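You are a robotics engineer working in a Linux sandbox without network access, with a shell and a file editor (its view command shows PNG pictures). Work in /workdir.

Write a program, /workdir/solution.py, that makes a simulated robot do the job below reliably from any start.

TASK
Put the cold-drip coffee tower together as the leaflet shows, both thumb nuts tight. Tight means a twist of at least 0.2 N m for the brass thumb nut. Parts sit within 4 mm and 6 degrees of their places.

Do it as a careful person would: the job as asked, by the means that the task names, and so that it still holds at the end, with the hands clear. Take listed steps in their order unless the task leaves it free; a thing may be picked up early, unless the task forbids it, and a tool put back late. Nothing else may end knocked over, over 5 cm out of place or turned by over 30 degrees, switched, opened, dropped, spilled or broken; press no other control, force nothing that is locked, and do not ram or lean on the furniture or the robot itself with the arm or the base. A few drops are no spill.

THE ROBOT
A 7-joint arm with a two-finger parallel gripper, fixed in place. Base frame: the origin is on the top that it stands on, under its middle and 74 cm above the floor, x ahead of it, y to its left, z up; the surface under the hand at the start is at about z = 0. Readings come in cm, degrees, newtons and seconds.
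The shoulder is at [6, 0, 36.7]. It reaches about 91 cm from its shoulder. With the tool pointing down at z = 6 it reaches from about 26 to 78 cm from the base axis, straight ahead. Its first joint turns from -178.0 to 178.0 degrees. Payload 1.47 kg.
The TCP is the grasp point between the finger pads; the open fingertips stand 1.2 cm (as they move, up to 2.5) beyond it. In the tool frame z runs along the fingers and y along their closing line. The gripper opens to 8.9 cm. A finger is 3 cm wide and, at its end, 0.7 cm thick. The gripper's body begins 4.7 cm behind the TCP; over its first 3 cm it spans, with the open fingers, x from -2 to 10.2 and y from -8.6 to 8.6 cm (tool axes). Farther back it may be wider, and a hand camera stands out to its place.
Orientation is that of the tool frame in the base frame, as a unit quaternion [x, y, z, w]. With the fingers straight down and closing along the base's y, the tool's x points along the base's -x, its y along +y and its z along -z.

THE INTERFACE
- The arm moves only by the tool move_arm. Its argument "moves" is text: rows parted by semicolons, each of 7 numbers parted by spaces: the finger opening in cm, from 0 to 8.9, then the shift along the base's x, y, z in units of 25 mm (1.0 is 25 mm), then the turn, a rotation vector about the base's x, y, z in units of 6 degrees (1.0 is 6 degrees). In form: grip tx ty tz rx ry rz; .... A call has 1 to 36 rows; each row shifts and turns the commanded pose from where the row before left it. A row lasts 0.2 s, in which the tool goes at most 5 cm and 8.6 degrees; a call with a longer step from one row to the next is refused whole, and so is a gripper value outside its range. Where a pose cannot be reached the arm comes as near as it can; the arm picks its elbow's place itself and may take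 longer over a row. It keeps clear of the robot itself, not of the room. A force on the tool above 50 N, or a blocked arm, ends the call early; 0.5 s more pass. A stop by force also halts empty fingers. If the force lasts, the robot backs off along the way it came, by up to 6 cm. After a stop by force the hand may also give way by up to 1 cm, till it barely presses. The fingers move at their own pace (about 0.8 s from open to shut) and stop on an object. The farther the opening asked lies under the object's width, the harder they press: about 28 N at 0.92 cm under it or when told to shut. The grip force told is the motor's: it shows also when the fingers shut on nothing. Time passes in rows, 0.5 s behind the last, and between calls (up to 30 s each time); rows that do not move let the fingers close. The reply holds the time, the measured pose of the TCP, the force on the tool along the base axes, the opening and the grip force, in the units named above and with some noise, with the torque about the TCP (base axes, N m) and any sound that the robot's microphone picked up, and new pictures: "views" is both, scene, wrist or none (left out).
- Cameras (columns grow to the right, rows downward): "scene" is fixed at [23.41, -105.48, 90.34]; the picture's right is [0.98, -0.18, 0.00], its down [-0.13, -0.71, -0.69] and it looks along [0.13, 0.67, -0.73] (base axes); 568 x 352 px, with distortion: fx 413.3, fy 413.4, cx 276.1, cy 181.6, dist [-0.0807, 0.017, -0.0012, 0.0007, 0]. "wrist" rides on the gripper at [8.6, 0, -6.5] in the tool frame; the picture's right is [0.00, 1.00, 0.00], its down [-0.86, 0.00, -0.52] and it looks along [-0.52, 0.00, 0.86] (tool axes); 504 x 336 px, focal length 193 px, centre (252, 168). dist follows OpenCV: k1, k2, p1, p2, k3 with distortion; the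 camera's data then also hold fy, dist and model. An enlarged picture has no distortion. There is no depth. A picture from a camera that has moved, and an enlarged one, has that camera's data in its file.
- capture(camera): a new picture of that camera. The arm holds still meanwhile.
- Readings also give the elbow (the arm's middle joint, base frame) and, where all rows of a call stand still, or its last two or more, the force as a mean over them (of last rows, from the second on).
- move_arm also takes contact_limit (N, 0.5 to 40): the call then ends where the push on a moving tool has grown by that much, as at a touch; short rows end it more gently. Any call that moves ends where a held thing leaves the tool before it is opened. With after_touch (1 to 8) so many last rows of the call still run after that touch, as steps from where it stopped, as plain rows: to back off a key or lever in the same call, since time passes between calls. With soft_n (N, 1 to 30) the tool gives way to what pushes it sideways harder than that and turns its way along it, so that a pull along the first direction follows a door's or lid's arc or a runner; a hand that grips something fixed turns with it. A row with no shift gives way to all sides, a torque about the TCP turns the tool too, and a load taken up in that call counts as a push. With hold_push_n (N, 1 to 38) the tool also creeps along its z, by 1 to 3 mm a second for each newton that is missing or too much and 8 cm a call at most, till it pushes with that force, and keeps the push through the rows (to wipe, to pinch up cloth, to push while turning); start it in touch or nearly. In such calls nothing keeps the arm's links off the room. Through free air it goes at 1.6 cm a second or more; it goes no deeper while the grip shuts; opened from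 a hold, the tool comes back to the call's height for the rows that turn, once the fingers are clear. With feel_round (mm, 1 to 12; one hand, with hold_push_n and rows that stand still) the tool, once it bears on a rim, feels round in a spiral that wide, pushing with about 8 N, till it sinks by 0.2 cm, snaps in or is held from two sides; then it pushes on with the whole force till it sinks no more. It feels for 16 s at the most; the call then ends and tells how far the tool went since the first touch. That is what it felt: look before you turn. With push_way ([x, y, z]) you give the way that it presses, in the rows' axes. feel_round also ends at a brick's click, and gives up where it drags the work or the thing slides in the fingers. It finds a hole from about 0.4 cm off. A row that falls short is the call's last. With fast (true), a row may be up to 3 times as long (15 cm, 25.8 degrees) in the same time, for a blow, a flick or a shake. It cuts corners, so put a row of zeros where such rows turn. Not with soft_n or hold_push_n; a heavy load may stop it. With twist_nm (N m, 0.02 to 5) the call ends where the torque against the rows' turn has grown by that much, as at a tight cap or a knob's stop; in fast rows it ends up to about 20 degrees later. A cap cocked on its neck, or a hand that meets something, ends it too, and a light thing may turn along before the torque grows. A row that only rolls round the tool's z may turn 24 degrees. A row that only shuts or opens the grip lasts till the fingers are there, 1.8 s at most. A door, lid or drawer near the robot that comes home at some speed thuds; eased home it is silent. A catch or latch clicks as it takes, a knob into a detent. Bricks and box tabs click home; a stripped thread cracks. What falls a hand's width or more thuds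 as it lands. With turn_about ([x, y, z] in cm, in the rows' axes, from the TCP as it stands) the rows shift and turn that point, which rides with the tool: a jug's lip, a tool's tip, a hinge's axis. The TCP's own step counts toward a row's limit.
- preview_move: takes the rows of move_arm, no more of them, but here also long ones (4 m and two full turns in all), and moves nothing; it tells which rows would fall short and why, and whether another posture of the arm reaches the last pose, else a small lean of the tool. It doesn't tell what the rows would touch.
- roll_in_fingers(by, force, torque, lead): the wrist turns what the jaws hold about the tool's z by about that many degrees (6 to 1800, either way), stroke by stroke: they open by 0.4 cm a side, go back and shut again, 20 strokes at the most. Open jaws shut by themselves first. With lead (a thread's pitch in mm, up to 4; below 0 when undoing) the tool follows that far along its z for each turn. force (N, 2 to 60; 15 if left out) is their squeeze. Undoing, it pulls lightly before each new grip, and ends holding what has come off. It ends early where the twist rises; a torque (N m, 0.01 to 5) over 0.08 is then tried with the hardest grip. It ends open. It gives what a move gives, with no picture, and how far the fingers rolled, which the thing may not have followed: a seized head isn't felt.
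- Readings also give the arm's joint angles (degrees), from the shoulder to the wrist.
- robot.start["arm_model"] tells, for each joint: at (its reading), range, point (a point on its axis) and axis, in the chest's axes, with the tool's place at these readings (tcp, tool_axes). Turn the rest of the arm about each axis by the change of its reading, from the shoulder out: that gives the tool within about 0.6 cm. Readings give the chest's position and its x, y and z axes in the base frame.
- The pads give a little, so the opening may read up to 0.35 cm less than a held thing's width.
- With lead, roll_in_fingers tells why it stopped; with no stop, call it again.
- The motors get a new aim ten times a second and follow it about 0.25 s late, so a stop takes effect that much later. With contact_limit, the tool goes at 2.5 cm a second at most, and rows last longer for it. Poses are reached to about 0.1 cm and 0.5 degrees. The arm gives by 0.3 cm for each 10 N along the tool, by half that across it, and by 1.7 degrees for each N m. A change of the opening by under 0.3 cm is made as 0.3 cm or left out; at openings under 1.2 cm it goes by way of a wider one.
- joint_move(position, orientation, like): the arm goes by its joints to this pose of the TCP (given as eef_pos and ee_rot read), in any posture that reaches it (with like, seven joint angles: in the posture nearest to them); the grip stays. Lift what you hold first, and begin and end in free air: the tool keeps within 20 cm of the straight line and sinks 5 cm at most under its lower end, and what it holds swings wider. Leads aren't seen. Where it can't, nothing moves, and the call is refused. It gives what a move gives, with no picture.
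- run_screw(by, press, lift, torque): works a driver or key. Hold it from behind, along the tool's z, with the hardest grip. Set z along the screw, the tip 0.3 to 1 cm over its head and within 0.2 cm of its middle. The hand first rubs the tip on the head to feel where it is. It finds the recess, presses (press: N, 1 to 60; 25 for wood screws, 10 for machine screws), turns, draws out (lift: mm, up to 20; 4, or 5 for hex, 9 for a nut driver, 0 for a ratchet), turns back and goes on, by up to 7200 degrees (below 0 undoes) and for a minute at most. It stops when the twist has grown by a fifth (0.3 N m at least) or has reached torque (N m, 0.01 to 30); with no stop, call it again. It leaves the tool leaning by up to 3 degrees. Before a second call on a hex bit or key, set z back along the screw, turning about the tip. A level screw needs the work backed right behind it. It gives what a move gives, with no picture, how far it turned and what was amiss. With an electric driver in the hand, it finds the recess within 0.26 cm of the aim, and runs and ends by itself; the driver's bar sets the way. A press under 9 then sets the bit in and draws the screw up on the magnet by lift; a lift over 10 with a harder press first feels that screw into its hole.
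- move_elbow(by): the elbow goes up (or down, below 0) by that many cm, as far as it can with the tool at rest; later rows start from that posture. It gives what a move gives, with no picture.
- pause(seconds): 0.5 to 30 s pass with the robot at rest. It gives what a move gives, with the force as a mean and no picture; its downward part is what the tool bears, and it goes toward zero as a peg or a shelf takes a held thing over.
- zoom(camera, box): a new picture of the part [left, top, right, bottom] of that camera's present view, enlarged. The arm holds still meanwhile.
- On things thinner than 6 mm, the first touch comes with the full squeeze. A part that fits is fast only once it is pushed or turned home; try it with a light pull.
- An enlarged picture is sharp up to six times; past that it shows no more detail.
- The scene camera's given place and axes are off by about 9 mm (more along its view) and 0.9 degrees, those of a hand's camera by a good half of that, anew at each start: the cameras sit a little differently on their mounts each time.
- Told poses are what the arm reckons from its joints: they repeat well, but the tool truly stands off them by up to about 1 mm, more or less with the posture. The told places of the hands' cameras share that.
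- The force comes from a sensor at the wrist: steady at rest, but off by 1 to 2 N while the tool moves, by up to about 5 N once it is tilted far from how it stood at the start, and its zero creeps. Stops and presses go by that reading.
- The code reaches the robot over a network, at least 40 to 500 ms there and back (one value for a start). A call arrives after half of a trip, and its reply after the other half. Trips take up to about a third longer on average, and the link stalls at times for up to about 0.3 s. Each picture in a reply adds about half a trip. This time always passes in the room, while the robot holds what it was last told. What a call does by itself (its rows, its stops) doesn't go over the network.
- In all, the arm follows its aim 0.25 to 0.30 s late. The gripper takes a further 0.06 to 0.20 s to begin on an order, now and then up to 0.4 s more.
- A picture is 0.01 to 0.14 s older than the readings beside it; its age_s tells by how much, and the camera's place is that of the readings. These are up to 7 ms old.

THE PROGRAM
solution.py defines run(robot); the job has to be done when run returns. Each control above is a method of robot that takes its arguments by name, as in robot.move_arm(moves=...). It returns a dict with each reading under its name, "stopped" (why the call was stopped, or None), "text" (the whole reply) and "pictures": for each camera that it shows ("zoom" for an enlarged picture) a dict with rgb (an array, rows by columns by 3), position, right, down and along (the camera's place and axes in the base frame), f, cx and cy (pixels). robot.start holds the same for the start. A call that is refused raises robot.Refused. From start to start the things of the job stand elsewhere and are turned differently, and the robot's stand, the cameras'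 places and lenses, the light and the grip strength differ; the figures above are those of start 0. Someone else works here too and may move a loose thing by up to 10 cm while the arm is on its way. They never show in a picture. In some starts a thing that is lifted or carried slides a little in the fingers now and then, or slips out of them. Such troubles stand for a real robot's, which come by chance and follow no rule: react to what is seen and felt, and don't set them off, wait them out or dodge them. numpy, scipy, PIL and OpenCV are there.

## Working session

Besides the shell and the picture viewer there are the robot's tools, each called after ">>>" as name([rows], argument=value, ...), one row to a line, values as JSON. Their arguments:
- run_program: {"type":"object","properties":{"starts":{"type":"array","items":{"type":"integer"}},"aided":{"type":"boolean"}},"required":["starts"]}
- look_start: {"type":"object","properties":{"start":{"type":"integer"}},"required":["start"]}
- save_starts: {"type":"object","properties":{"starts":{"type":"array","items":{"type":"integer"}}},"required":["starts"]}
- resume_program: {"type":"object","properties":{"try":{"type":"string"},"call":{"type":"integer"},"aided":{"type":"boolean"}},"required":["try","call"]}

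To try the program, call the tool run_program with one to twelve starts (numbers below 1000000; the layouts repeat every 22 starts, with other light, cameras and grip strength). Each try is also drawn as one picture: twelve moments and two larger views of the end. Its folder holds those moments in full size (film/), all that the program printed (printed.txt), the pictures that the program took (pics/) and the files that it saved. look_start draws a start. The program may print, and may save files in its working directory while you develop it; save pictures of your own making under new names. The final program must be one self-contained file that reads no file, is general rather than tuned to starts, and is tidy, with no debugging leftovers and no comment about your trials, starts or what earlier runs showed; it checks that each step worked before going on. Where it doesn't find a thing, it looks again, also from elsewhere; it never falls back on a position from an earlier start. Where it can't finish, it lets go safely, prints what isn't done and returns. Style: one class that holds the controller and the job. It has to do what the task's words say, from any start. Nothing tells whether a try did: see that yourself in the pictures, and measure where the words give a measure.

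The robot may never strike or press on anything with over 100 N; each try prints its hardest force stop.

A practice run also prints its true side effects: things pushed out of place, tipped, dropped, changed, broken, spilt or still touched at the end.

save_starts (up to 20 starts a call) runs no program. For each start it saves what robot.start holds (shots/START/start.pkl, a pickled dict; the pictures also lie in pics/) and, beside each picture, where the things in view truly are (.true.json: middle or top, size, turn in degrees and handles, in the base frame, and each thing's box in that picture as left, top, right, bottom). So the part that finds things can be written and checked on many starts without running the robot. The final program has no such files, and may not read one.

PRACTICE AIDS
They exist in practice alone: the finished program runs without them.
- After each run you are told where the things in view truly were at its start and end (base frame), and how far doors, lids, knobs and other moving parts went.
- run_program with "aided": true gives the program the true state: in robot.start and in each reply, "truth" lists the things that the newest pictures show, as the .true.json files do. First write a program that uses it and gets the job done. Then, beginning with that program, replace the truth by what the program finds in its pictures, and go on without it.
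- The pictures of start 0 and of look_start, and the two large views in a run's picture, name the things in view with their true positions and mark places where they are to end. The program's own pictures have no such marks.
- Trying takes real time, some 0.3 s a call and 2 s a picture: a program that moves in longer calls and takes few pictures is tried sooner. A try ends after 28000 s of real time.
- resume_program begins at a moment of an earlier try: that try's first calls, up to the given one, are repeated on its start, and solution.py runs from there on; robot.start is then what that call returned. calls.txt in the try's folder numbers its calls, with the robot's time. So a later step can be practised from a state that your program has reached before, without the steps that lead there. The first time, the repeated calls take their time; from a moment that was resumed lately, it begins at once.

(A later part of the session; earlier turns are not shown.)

```bash
cd /workdir && wc -l src/*.py dev/hook.py && cat src/geo.py src/hand.py src/job.py
```

```text
  139 src/c_find.py
   18 src/c_head.py
  251 src/c_job.py
  183 src/c_look.py
  157 src/c_motion.py
   59 src/c_plan.py
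  116 src/c_vision.py
  231 src/geo.py
  154 src/hand.py
  103 src/job.py
   95 dev/hook.py
 1506 total
import contextlib
import functools
import itertools
from types import SimpleNamespace as Record

import cv2
import numpy as np
from scipy import ndimage
from scipy.spatial import ConvexHull, cKDTree
from scipy.spatial.transform import Rotation

# Lengths are in cm and angles in degrees. A pose is a 4 x 4 matrix.
EX, EY, EZ = np.eye(3)


def shape(solids, rims=(), walls=(), frames=(), glass=()):
    """A part in its own frame: origin under its middle, z up, x along it.

    solids and glass: (x, z0, z1, half length or radius, half width or 0 for a cylinder)
    rims: circles (x, z, radius); walls: sides of cylinders or cones (x, z0, z1, radius[, top radius]);
    frames: level rectangles (z, half length, half width)
    """
    return Record(opaque=list(solids), solids=list(solids) + list(glass), rims=list(rims), walls=list(walls),
                  frames=list(frames), height=max(s[2] for s in list(solids) + list(glass)))


def shelf(end_hole):
    return shape([(0, 0, 1.4, 8.7, 2.8)], [(0, 1.39, 1.85)] + [(x, 1.39, end_hole) for x in POSTS],
                 frames=[(1.38, 8.7, 2.79), (0, 8.7, 2.79)])


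def vessel(radius, top):
    return shape([(0, 0, 2.6, 1.7, 0)], [(0, top, radius), (0, top, radius - 0.22), (0, 2.75, radius), (0, 2.96, 1.19)],
                 [(0, 2.8, top, radius)], glass=[(0, 2.6, top + 0.13, radius, 0)])


POSTS = (-6.8, 6.8)
POST_STEPS = ((2.3, 11.4, 0.95), (11.4, 21.4, 0.63), (21.4, 24.2, 0.39))
SHAPES = {
    "stand": shape([(0, 0, 0.4, 9.8, 6.1), (0, 0.4, 2.3, 9.5, 5.8)]
                   + [(x, *step, 0) for x in POSTS for step in POST_STEPS],
                   [(0, 2.77, 3.47), (0, 2.71, 3.19)]
                   + [(x, z, r) for x in POSTS for z, r in ((11.38, 0.95), (21.38, 0.61), (24.17, 0.3))],
                   [(x, *step) for x in POSTS for step in POST_STEPS]),
    "beaker": shape([], [(0, 6.66, 2.9), (0, 6.66, 2.68), (0, 0.24, 2.9), (0, 0.6, 2.66)], [(0, 0.3, 6.6, 2.9)],
                    glass=[(0, 0, 6.8, 2.9, 0)]),
    "dark shelf": shelf(0.72),
    "cup": vessel(2.5, 7.28),
    "filter": shape([(0, 0, 0.26, 2.05, 0), (0, 0.26, 4.6, 0.25, 0), (0, 4.6, 6.0, 0.7, 0)],
                    [(0, 0.26, 2.04), (0, 5.85, 0.69), (0, 4.64, 0.7)], [(0, 0.3, 4.6, 0.25), (0, 4.7, 5.8, 0.7)]),
    "pale shelf": shelf(0.46),
    "nut": shape([(0, 0, 0.45, 0.9, 0), (0, 0.45, 1.6, 1.35, 0)], [(0, 1.6, 0.43), (0, 1.48, 1.32), (0, 0.53, 1.34)]),
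    "tank": vessel(2.9, 9.06),
    "lid": shape([(0, 0, 0.7, 2.55, 0), (0, 0.7, 1.9, 2.9, 0)],
                 [(0, 1.78, 2.9), (0, 0.68, 2.9), (0, 1.88, 0.54), (0, 1.72, 0.4)], [(0, 0.7, 1.8, 2.9)]),
    "valve": shape([(0, 0.8, 7.1, 0.23, 0), (0, 7.1, 8.7, 1.1, 0), (0, 0, 0.8, 0.06, 0)],
                   [(0, 0.02, 0.06), (0, 7.14, 1.08), (0, 8.64, 1.08)],
                   [(0, 0, 0.8, 0.06, 0.23), (0, 0.8, 7.1, 0.23), (0, 7.1, 8.7, 1.09)]),
    "holder": shape([(0, 0, 4.0, 2.6, 2.6)], [(0, 3.97, 0.38)], frames=[(3.96, 2.6, 2.6), (0, 2.6, 2.6)]),
}


def rotation(vectors):
    """The rotation matrices for rotation vectors (..., 3)."""
    flat = Rotation.from_rotvec(np.radians(vectors).reshape(-1, 3)).as_matrix()
    return flat.reshape(np.shape(vectors) + (3,))


def turn(axis, degrees):
    """The pose that turns about an axis through the origin; degrees may be an array."""
    return pose(np.zeros(3), rotation(np.multiply.outer(degrees, axis)))


def pose(position, axes=np.eye(3)):
    position = np.asarray(position, float)
    result = np.zeros(np.broadcast_shapes(position.shape[:-1], axes.shape[:-2]) + (4, 4))
    result[..., :3, :3], result[..., :3, 3], result[..., 3, 3] = axes, position, 1
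    return result


def raised(frame, by):
    return pose(np.multiply.outer(by, EZ)) @ frame


def inverse(frame):
    return np.linalg.inv(frame)


def carry(frame, points):
    """Points (..., n, 3) taken from a frame's own axes into those that it is given in."""
    return np.asarray(points) @ np.swapaxes(frame[..., :3, :3], -1, -2) + frame[..., None, :3, 3]


def nudge(frame, twist):
    """A pose shifted by twist[:3] and turned about its own origin by the rotation vector twist[3:]."""
    return pose(frame[..., :3, 3] + twist[..., :3], rotation(twist[..., 3:]) @ frame[..., :3, :3])


def twist_between(first, second):
    """The twist by which nudge takes the first pose to the second."""
    shift, spin = (second - first)[..., :3, 3], second[..., :3, :3] @ np.swapaxes(first[..., :3, :3], -1, -2)
    spin = Rotation.from_matrix(spin.reshape(-1, 3, 3)).as_rotvec(degrees=True)
    return np.concatenate([shift, spin.reshape(shift.shape)], axis=-1)


def unit(vectors):
    return vectors / (np.linalg.norm(vectors, axis=-1, keepdims=True) + 1e-12)


def circle(count):
    angle = np.linspace(0, 2 * np.pi, count, endpoint=False)
    return np.c_[np.cos(angle), np.sin(angle), 0 * angle]


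def lack(value, wanted):
    return np.maximum(wanted - value, 0)


def depth_in(solid, points):
    """Signed distance from a solid of points given in its part's frame."""
    x, z0, z1, hx, hy = solid
    up = np.abs(points[..., 2] - (z0 + z1) / 2) - (z1 - z0) / 2
    if hy:
        sides = [np.abs(points[..., 0] - x) - hx, np.abs(points[..., 1]) - hy, up]
    else:
        sides = [np.hypot(points[..., 0] - x, points[..., 1]) - hx, up]
    return np.sqrt(sum(np.maximum(s, 0) ** 2 for s in sides)) + np.minimum(np.maximum.reduce(sides), 0)


def hidden_by(solid, points, eye, grow):
    """Whether the solid lies between each point and the eye, all given in its part's frame."""
    x, z0, z1, hx, hy = solid
    start, way = points - [x, 0, (z0 + z1) / 2], eye - points + 1e-9
    half = np.array([hx, hy or hx, (z1 - z0) / 2]) + grow
    near, far = np.sort([(-half - start) / way, (half - start) / way], axis=0)
    enter, leave = np.maximum(near.max(axis=1), 0), np.minimum(far.min(axis=1), 1)
    if not hy:
        a, b = (way[:, :2] ** 2).sum(axis=1), (start * way)[:, :2].sum(axis=1)
        root = np.sqrt(np.maximum(b * b - a * ((start[:, :2] ** 2).sum(axis=1) - half[0] ** 2), 0))
        enter, leave = np.maximum(enter, (-b - root) / a), np.minimum(leave, (-b + root) / a)
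    return leave > enter


def outline(model, eye, spacing):
    """Points along a part's edges as seen from the eye, and the edges' directions there."""
    points, ways = [], []

    def line(a, b):
        count = max(int(np.linalg.norm(np.subtract(b, a)) / spacing), 3)
        points.append(np.linspace(a, b, count + 2)[1:-1])
        ways.append(np.tile(unit(np.subtract(b, a)), (count, 1)))

    for x, z, radius in model.rims:
        ring = circle(max(int(2 * np.pi * radius / spacing), 16))
        points.append([x, 0, z] + radius * ring)
        ways.append(np.cross(EZ, ring))
    for x, z0, z1, *radii in model.walls:
        off = np.hypot(eye[0] - x, eye[1])
        if off > 2 * radii[0]:
            for side in (-1, 1):
                angle = np.arctan2(eye[1], eye[0] - x) + side * np.arccos(radii[0] / off)
                out = np.array([np.cos(angle), np.sin(angle), 0])
                line([x, 0, z0] + radii[0] * out, [x, 0, z1] + radii[-1] * out)
    for z, hx, hy in model.frames:
        corners = [(hx, hy, z), (-hx, hy, z), (-hx, -hy, z), (hx, -hy, z)]
        for a, b in zip(corners, corners[1:] + corners[:1]):
            line(a, b)
    return np.concatenate(points), np.concatenate(ways)


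def skin(solids, spacing):
    """Points on the tops and sides of solids."""
    points = []
    for x, z0, z1, hx, hy in solids:
        if hy:
            xs, ys = np.meshgrid(*(np.linspace(-h, h, int(2 * h / spacing) + 2) for h in (hx, hy)))
            top = np.c_[xs.ravel(), ys.ravel()]
            rim = top[(np.abs(top) == [hx, hy]).any(axis=1)]
        else:
            rings = [r * circle(int(6.3 * r / spacing) + 3)[:, :2] for r in np.arange(hx, 0, -spacing)]
            top, rim = np.concatenate(rings), rings[0]
        points.append(np.c_[top, np.full(len(top), z1)] + x * EX)
        points += [np.c_[rim, np.full(len(rim), z)] + x * EX for z in np.arange(z0, z1 - 0.2, 1.5 * spacing)]
    return np.concatenate(points)


def sample(image, pixels):
    """The image read between its pixels; zero outside of it."""
    flat = (pixels.reshape(-1, pixels.shape[-2], 2) - 0.5).astype(np.float32)
    values = [cv2.remap(image, flat[i:i + 30000], None, cv2.INTER_LINEAR) for i in range(0, len(flat), 30000)]
    return np.concatenate(values).reshape(pixels.shape[:-1] + image.shape[2:])


def edge_field(image, blur, faint=1.5):
    """Edge directions as (cos, sin) of the doubled angle; the length nears 1 on any clear edge."""
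    smooth = cv2.GaussianBlur(image, (0, 0), blur)
    gx, gy = (cv2.Sobel(smooth, -1, dx, 1 - dx, scale=blur / 8) for dx in (1, 0))
    energy = (gx * gx + gy * gy).mean(axis=2)
    level = energy + 0.5 * cv2.GaussianBlur(energy, (0, 0), 2 * blur) + faint ** 2
    return 1.3 * np.dstack([(gx * gx - gy * gy).mean(axis=2), 2 * (gx * gy).mean(axis=2)]) / level[..., None]


def edge_peaks(image, pixels, normals, reach, length):
    """Across each edge point: the offsets at which the image has an edge of that length, and how clear each is."""
    offsets = np.arange(-reach - 3, reach + 3.1, 0.5)
    across = pixels[:, None] + offsets[:, None] * normals[:, None]
    along = (normals[:, ::-1] * [1, -1])[:, None]
    profile = np.mean([sample(image, across + step * along) for step in np.linspace(-0.5, 0.5, 5) * length], axis=0)
    slope = 2 * np.sqrt((ndimage.gaussian_filter1d(profile, 1.6, axis=1, order=1) ** 2).mean(axis=2)) + 1e-6
    before, here, after = slope[:, 5:-7], slope[:, 6:-6], slope[:, 7:-5]
    peak = (here > before) & (here >= after)
    exact = offsets[6:-6] + peak * 0.25 * (before - after) / np.minimum(before - 2 * here + after, -1e-6)
    rival = ndimage.maximum_filter1d(slope, 13, axis=1)[:, 6:-6]
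    return exact, peak * here ** 2 / (here ** 2 + 2.5 ** 2) * here / rival


def highest(image, count):
    """Rows and columns of an image's highest peaks."""
    peaks = np.argwhere(image == ndimage.maximum_filter(image, 9))
    return peaks[np.argsort(-image[tuple(peaks.T)])[:count]]


def shape_of(name):
    return SHAPES[name.rstrip(" 12")]


def grid(*spans):
    """All sums of multiples of the vectors in spans, each given as (vector, reach, step)."""
    ranges = [np.outer(np.arange(-round(reach / step), round(reach / step) + 1) * step, vector)
              for vector, reach, step in spans]
    return np.array([sum(parts) for parts in itertools.product(*ranges)])


SHOULDER = np.array([6, 0, 36.7])
DOWN = turn(EX, 180)
ACROSS = turn(EZ, 90)
LENS = pose([8.64, 0, -6.43]) @ turn(EY, -31.15) @ ACROSS
WIDE_F, WIDE_SIZE = 192.8, np.array([504, 336])
OPEN, HOVER = 8.9, 7.0
CELL, MAP_SIZE = 0.4, 320
LEVEL, UPWARD = np.eye(6)[[0, 1, 5]], np.eye(6)[2]
HAND_SOLIDS = [(0, -8, -4.7, 2.1, 5.0), (0, -15, -8, 3.4, 5.0), (0, -18, -15, 5.2, 0), (0, -28, -18, 4.2, 0),
               (-4.35, -11.8, -8.2, 1.15, 1.6), (9.05, -9.6, -6.4, 1.65, 1.25),
               (4.3, -14, -10.6, 0.8, 0.5), (5.8, -13, -9.5, 0.7, 0.5), (7.2, -12, -8.5, 0.7, 0.5)]

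# The arm, from the shoulder out: each joint's offset from the one before, and its axis.
ARM = [(SHOULDER, EZ), (0 * EZ, EY), (29.3 * EZ, EZ), (5.25 * EX, EY), ((-7.76, 0, 34.25), EZ), (0 * EZ, EY),
       ((-7.6, 0, 9.71), EZ)]
JOINT_MIDDLE, JOINT_PLAY = np.array([0, 1, 0, 89, 0, 41.5, 0]), np.array([175, 117, 175, 92, 175, 136.5, 175])
JOINT_LEVERS = np.array([1.1, 1.1, 0.5, 0.9, 0.4, 0.5, 0.2])  # about how far the hand goes for each degree
# Its links: the joint that carries each, its two ends in that joint's frame, and its radius.
LINKS = [(5, (0, 2, 0), (0, -5.5, 0), 4.2), (5, (0, 0, 0), (-7.6, 0, 0), 4.0), (4, (0, -5.5, 0), (0, 0, -12), 4.3),
         (4, (0, 0, -12), (0, 0, -26), 4.4), (3, (-7.76, 0, 20.25), (0, -6.5, 0), 4.8), (3, (0, 2.8, 0), (0, -6.5, 0), 4.8)]
WRIST_ROLLS = np.array([0, -45, 45, -100, 100])
MAST = np.array([-10.5, 17, 0])  # the pole on the robot's plate


def fingertip(opening):
    """How far the fingertips stand beyond the TCP at an opening."""
    return np.sqrt(5.5 ** 2 - (opening / 2 - 0.9) ** 2) - 3.0


def finger_solids(opening):
    """The fingers and their links, in the tool frame turned so that x runs along the closing line."""
    tip, half = fingertip(opening), opening / 2
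    link, knuckle = (5.05 + 0.02 * opening - 0.0155 * opening ** 2) / 2, 4.2 + 0.26 * opening
    return [(side * (half + out), back, front, hx, hy) for side in (-1, 1)
            for out, back, front, hx, hy in ((0.35, tip - 3.9, tip, 0.35, 1.6), (1.0, tip - 3.9, tip - 0.9, 0.35, 0.85),
                                             (1.4, tip - 7.5, tip - 3.7, 1.5, 1.4),
                                             (link, -knuckle - 4, 1.3 - knuckle, link, 1.4))]


def dot(first, second):
    return (first * second).sum(axis=-1, keepdims=True)


def swing(vectors, axes, degrees):
    """Vectors turned about axes that stand square to them."""
    return vectors * np.cos(np.radians(degrees)) + np.cross(axes, vectors) * np.sin(np.radians(degrees))


def angle_about(axes, first, second):
    return np.degrees(np.arctan2(dot(np.cross(first, second), axes), dot(first, second)))[..., 0]


def elbow_for(flange, along, pivot):
    """The arm whose sixth axis is pivot, with the elbow as little swivelled from straight up as that allows."""
    wrist = flange + 7.6 * np.cross(pivot, along)
    span = np.linalg.norm(wrist - SHOULDER, axis=-1, keepdims=True)
    out, level = (wrist - SHOULDER) / span, unit(np.cross(EZ, wrist - SHOULDER))
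    dip = np.degrees(np.arccos(np.clip((35.12 ** 2 + span ** 2 - 29.77 ** 2) / (2 * 35.12 * span), -1, 1)))
    under, beside = dot(np.cross(level, out), pivot), dot(level, pivot)
    sine = dot(out, pivot) / np.tan(np.radians(dip + 12.75)) / np.hypot(under, beside)
    swivel = np.degrees(np.arctan2(under, beside) + np.arcsin(np.clip(sine, -1, 1)))
    side = swing(level, out, -swivel)
    lower = swing(out, side, dip)
    return Record(wrist=wrist, elbow=wrist - 35.12 * lower, forearm=swing(lower, side, 12.75), side=side,
                  spare=64.89 - span[..., 0], swivel=(np.abs(swivel) + 3000 * np.maximum(np.abs(sine) - 1, 0))[..., 0])


def posture(tools, roll=0):
    """The arm for tool poses (joint angles, swivel, reach to spare) that keeps the elbow up and the wrist near a roll."""
    along = tools[..., :3, 2]
    flange = tools[..., :3, 3] - 24.68 * along
    plain = unit(np.cross(np.cross(along, np.cross(EZ, flange - SHOULDER)), along))
    rolls = np.linspace(-90, 90, 37).reshape(-1, *[1] * along.ndim)
    trial = elbow_for(flange, along, swing(plain, along, rolls))
    cost = (trial.swivel ** 2 + (60 * np.maximum(0.3 - trial.spare, 0)) ** 2 + (0.6 * (rolls[..., 0] - roll)) ** 2)[..., None]
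    weights = np.exp((cost.min(axis=0) - cost) / 60)
    pivot = swing(plain, along, (weights * rolls).sum(axis=0) / weights.sum(axis=0))
    arm = elbow_for(flange, along, pivot)
    upper = swing(unit(arm.elbow - SHOULDER), arm.side, -10.16)
    hinge = np.cross(EZ, upper)
    hinge = unit(hinge * np.sign(dot(hinge, arm.side)) + 0.005 * arm.side * [1, 1, 0])
    arm.joints = np.stack([angle_about(EZ, EY, hinge), angle_about(hinge, EZ, upper), angle_about(upper, hinge, arm.side),
                           angle_about(arm.side, upper, -arm.forearm) + 180, angle_about(arm.forearm, arm.side, pivot),
                           angle_about(pivot, arm.forearm, along), angle_about(along, -pivot, tools[..., :3, 1])], axis=-1)
    return arm


def arm_frames(joints):
    """The frames of the arm's seven joints and, last, that of the tool."""
    frames = [np.eye(4)]
    for (offset, axis), angle in zip(ARM, np.moveaxis(joints, -1, 0)):
        frames.append(frames[-1] @ pose(offset) @ turn(axis, angle))
    return frames[1:] + [frames[-1] @ pose(14.97 * EZ) @ turn(EZ, 180)]


def track(joints, tools):
    """The joint angles for nearby tool poses, by the least motion of the joints, as the arm itself goes there."""
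    *frames, tool = arm_frames(joints)
    axes = np.stack([frame[..., :3, :3] @ axis for frame, (_, axis) in zip(frames, ARM)], axis=-2)
    levers = np.stack([(tool - frame)[..., :3, 3] for frame in frames], axis=-2)
    effects = np.concatenate([np.radians(np.cross(axes, levers)), axes], axis=-1)
    pull = np.linalg.solve(np.swapaxes(effects, -1, -2) @ effects + 1e-5 * np.eye(6), twist_between(tool, tools)[..., None])
    return joints + (effects @ pull)[..., 0]


def arm_gap(joints, cloud):
    """How near the arm's links come to a cloud of points, to the table, and to the berth that the robot gives its mast."""
    frames, tree, gaps = arm_frames(joints), cKDTree(cloud), []
    for joint, first, second, radius in LINKS:
        centres = carry(frames[joint], np.linspace(first, second, int(np.linalg.norm(np.subtract(second, first)) / 2) + 2))
        gaps.append(np.minimum(tree.query(centres, distance_upper_bound=9)[0], centres[..., 2]).min(axis=-1) - radius)
        gaps.append(3 * (np.linalg.norm((centres - MAST)[..., :2], axis=-1).min(axis=-1) - radius - 4.9))
    return np.minimum(np.min(gaps, axis=0), 4)


def joint_play(joints):
    return (JOINT_PLAY - np.abs(joints - JOINT_MIDDLE)).min(axis=-1)


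def to_polar(tool):
    """A tool pose as radius, bearing, height, lean (two angles) and spin about the arm's first axis."""
    x, y, z = tool[:3, 3] - SHOULDER * [1, 1, 0]
    bearing = np.degrees(np.arctan2(y, x))
    local = turn(EZ, -bearing) @ tool @ DOWN
    lean = unit(np.cross(EZ, local[:3, 2])) * np.degrees(np.arccos(np.clip(local[2, 2], -1, 1)))
    upright = turn(lean, -1) @ local
    return np.array([np.hypot(x, y), bearing, z, *lean[:2], angle_about(EZ, EX, upright[:3, 0])])


def from_polar(polar):
    radius, bearing, z, lean_x, lean_y, spin = np.moveaxis(np.asarray(polar, float), -1, 0)
    offset = pose(np.stack([radius, 0 * z, z], axis=-1))
    lean = turn(np.stack([lean_x, lean_y, 0 * z], axis=-1), 1)
    return pose(SHOULDER * [1, 1, 0]) @ turn(EZ, bearing) @ offset @ lean @ turn(EZ, spin) @ DOWN


def without_repeats(stations):
    """Stations of the joints, less those on the way that hardly differ from the first or the last."""
    ends = np.array([stations[0], stations[-1]])
    between = [station for station in stations[1:-1] if np.linalg.norm((ends - station) * JOINT_LEVERS, axis=1).min() > 2]
    return [ends[0], *between, ends[1]]


def sweep(stations, step):
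    """Joint angles along straight lines between stations, the hand going about so far from each to the next."""
    steps = [stations[0]]
    for first, second in zip(stations, stations[1:]):
        count = int(np.linalg.norm((second - first) * JOINT_LEVERS) / step) + 1
        steps += list(np.linspace(first, second, count + 1)[1:])
    return np.array(steps)


TINT_AXES = np.array([[0, 1, 0], [1, -1, 0], [0, -1, 1]]).T  # from colours to green, red less green, blue less green


def kind(tint, period=0, width=0, low=0, band=(0, 0), offsets=(0,), entry=0, drop=0, thread=0):
    """How a part looks and is handled.

    tint: its colour against the table; period: the turn after which it looks the same, 0 if round;
    width: between the pads; low: the pads' lowest point; band: the heights by which they hold it;
    offsets: where along it they may do so; entry: how far over its seat it first meets the tower;
    drop: how far over its seat it is let go, where the hand has no room farther down;
    thread: how far over its seat it stays till it is screwed down
    """
    return Record(tint=np.array(tint), period=period, width=width, low=low, band=band, offsets=offsets,
                  entry=entry, drop=drop, thread=thread)


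ALONG_SHELF = (0, -1.3, 1.3, -2.65, 2.65, -4.5, 4.5, -6.5, 6.5)
KINDS = {
    "stand": kind((-0.3, 0.2, -0.1), 180),
    "beaker": kind((0.2, -0.14, 0.06), 0, 5.8, 3.8, (3.8, 6.8), entry=0.4),
    "dark shelf": kind((-0.37, 0.23, -0.13), 180, 5.6, 0.25, (0, 1.4), ALONG_SHELF, 12.8, 1.0),
    "cup": kind((-0.37, 0.35, -0.55), 0, 5.0, 4.4, (4.4, 7.4), entry=2.6),
    "filter": kind((0.37, -0.05, 0.04), 0, 1.4, 4.75, (4.5, 6.0), entry=4.5),
    "pale shelf": kind((0.47, 0.13, -0.12), 180, 5.6, 0.25, (0, 1.4), ALONG_SHELF, 2.8),
    "nut": kind((0.15, 0.17, -0.62), 0, 2.7, 0.35, (0.45, 1.6), entry=1.4, drop=0.8, thread=0.8),
    "tank": kind((-0.3, -0.4, 0.38), 0, 5.8, 6.0, (6.0, 9.2), entry=2.6),
    "lid": kind((-0.33, 0.22, -0.11), 0, 5.8, 0.8, (0.7, 1.9), entry=0.7),
    "valve": kind((-0.3, 0.15, -0.47), entry=7.1, drop=2.2),
    "holder": kind((0.55, 0.12, -0.11), 90),
}
LEAD = 1.25  # of the studs' thread, in mm
VALVE_LYING = pose(0.15 * EZ) @ turn(EY, 83)
# Where the lying valve can be held, by its knob or its needle: cost, width, the pads' lowest point, distance from the tip.
VALVE_HOLDS = ((0, 2.2, 0.2, 8), (3, 2.2, 0.55, 8), (2, 2.2, 0.2, 8.5), (4, 2.2, 0.2, 9), (6, 0.46, 0.15, 5),
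               (8, 0.46, 0.15, 3))
# The leaflet's order: each part, what it goes onto, and its seat there.
STEPS = {
    "beaker": ("stand", (0, 0, 2.4)),
    "dark shelf": ("stand", (0, 0, 11.4)),
    "cup": ("dark shelf", (0, 0, -1.2)),
    "filter": ("cup", (0, 0, 3.0)),
    "pale shelf": ("stand", (0, 0, 21.4)),
    "nut 1": ("stand", (POSTS[0], 0, 22.8)),
    "nut 2": ("stand", (POSTS[1], 0, 22.8)),
    "tank": ("pale shelf", (0, 0, -1.2)),
    "lid": ("tank", (0, 0, 8.5)),
    "valve": ("lid", (0, 0, -5.2)),
}
# Where the hand looks from, round by round: radius, bearing from the work toward its open side, lean outward, spin.
SURVEY_ROUNDS = (
    [(38, 72, 10, 0), (45, 58, 10, 0), (38, 44, 10, 0), (45, 30, 10, 0), (38, 16, 10, 0), (45, 3, 10, 0), (38, -11, 10, 0),
     (64, -12, 31, 0), (71, -4, 31, 0), (64, 4, 31, 0), (71, 12, 31, 0), (64, 22, 31, 0)],
    [(45, 95, 0, 0), (36, 80, 0, 0), (50, 60, 0, 60), (55, 35, 0, 60), (36, 20, 0, -60), (44, -18, 15, 0),
     (60, -5, 0, 90), (76, 5, 40, 0), (62, 15, 0, -90)],
)
OWN_BODY = np.concatenate([skin([(0, 7, 10, 13.6, 17.3)], 1.3) + 4.2 * EY,
                           skin([(0, 0, 7, 11, 0), (6, 10, 28, 6.3, 0), (6, 28, 44, 10, 0)], 2.5),
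                           skin([(0, 10, 70, 2.5, 0)], 2.5) + MAST])


def kind_of(name):
    return KINDS[name.rstrip(" 12")]


def turns_of(name):
    """The turns about a part's own axis that leave it as it is."""
    return turn(EZ, np.arange(0, 360, kind_of(name).period or 12))


def rises_of(name):
    """Heights over its seat through which a part is lowered."""
    part = kind_of(name)
    return np.unique([part.drop, *np.arange(part.drop, part.entry, 3), part.entry + 2])


def pinch(width, low, band, pitch):
    """The tool's pose, leaning by pitch, whose pads reach down to low and bear evenly on a band of heights at x = 0."""
    frame = turn(EY, pitch) @ DOWN
    pad = carry(frame, grid((EX, 1.6, 0.1), (EZ, 1.9, 0.1)) + (fingertip(width) - 1.9) * EZ)
    rise = low - pad[:, 2].min()
    return pose([-pad[(pad[:, 2] + rise >= band[0]) & (pad[:, 2] + rise <= band[1]), 0].mean(), 0, rise]) @ frame


@functools.cache
def grips_for(name):
    """Ways to hold a part, the plainest first: what each costs, its width, and the tool's pose in the part's frame."""
    part, grips = kind_of(name), []
    for pitch in range(-60, 31, 10):
        if name == "valve":
            for cost, width, low, along in VALVE_HOLDS:
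                hold = pinch(width, low, (0.9, 1.3) if width > 1 else (0.3, 0.8), pitch)
                grips += [Record(cost=cost + awkward, width=width,
                                 pose=inverse(VALVE_LYING) @ pose(along * EX) @ turn(EZ, facing) @ hold)
                          for facing, awkward in ((180, ((pitch + 40) / 25) ** 2), (0, 3 + abs(pitch) / 20))]
        else:
            grips += [Record(cost=abs(pitch) / 20 + (pitch > 0) + offset ** 2 / 15, width=part.width,
                             pose=pose(offset * EX) @ pinch(part.width, part.low, part.band, pitch))
                      for offset in part.offsets]
    return sorted(grips, key=lambda grip: grip.cost)


class Trouble(Exception):
    """A step did not go as it should."""
```

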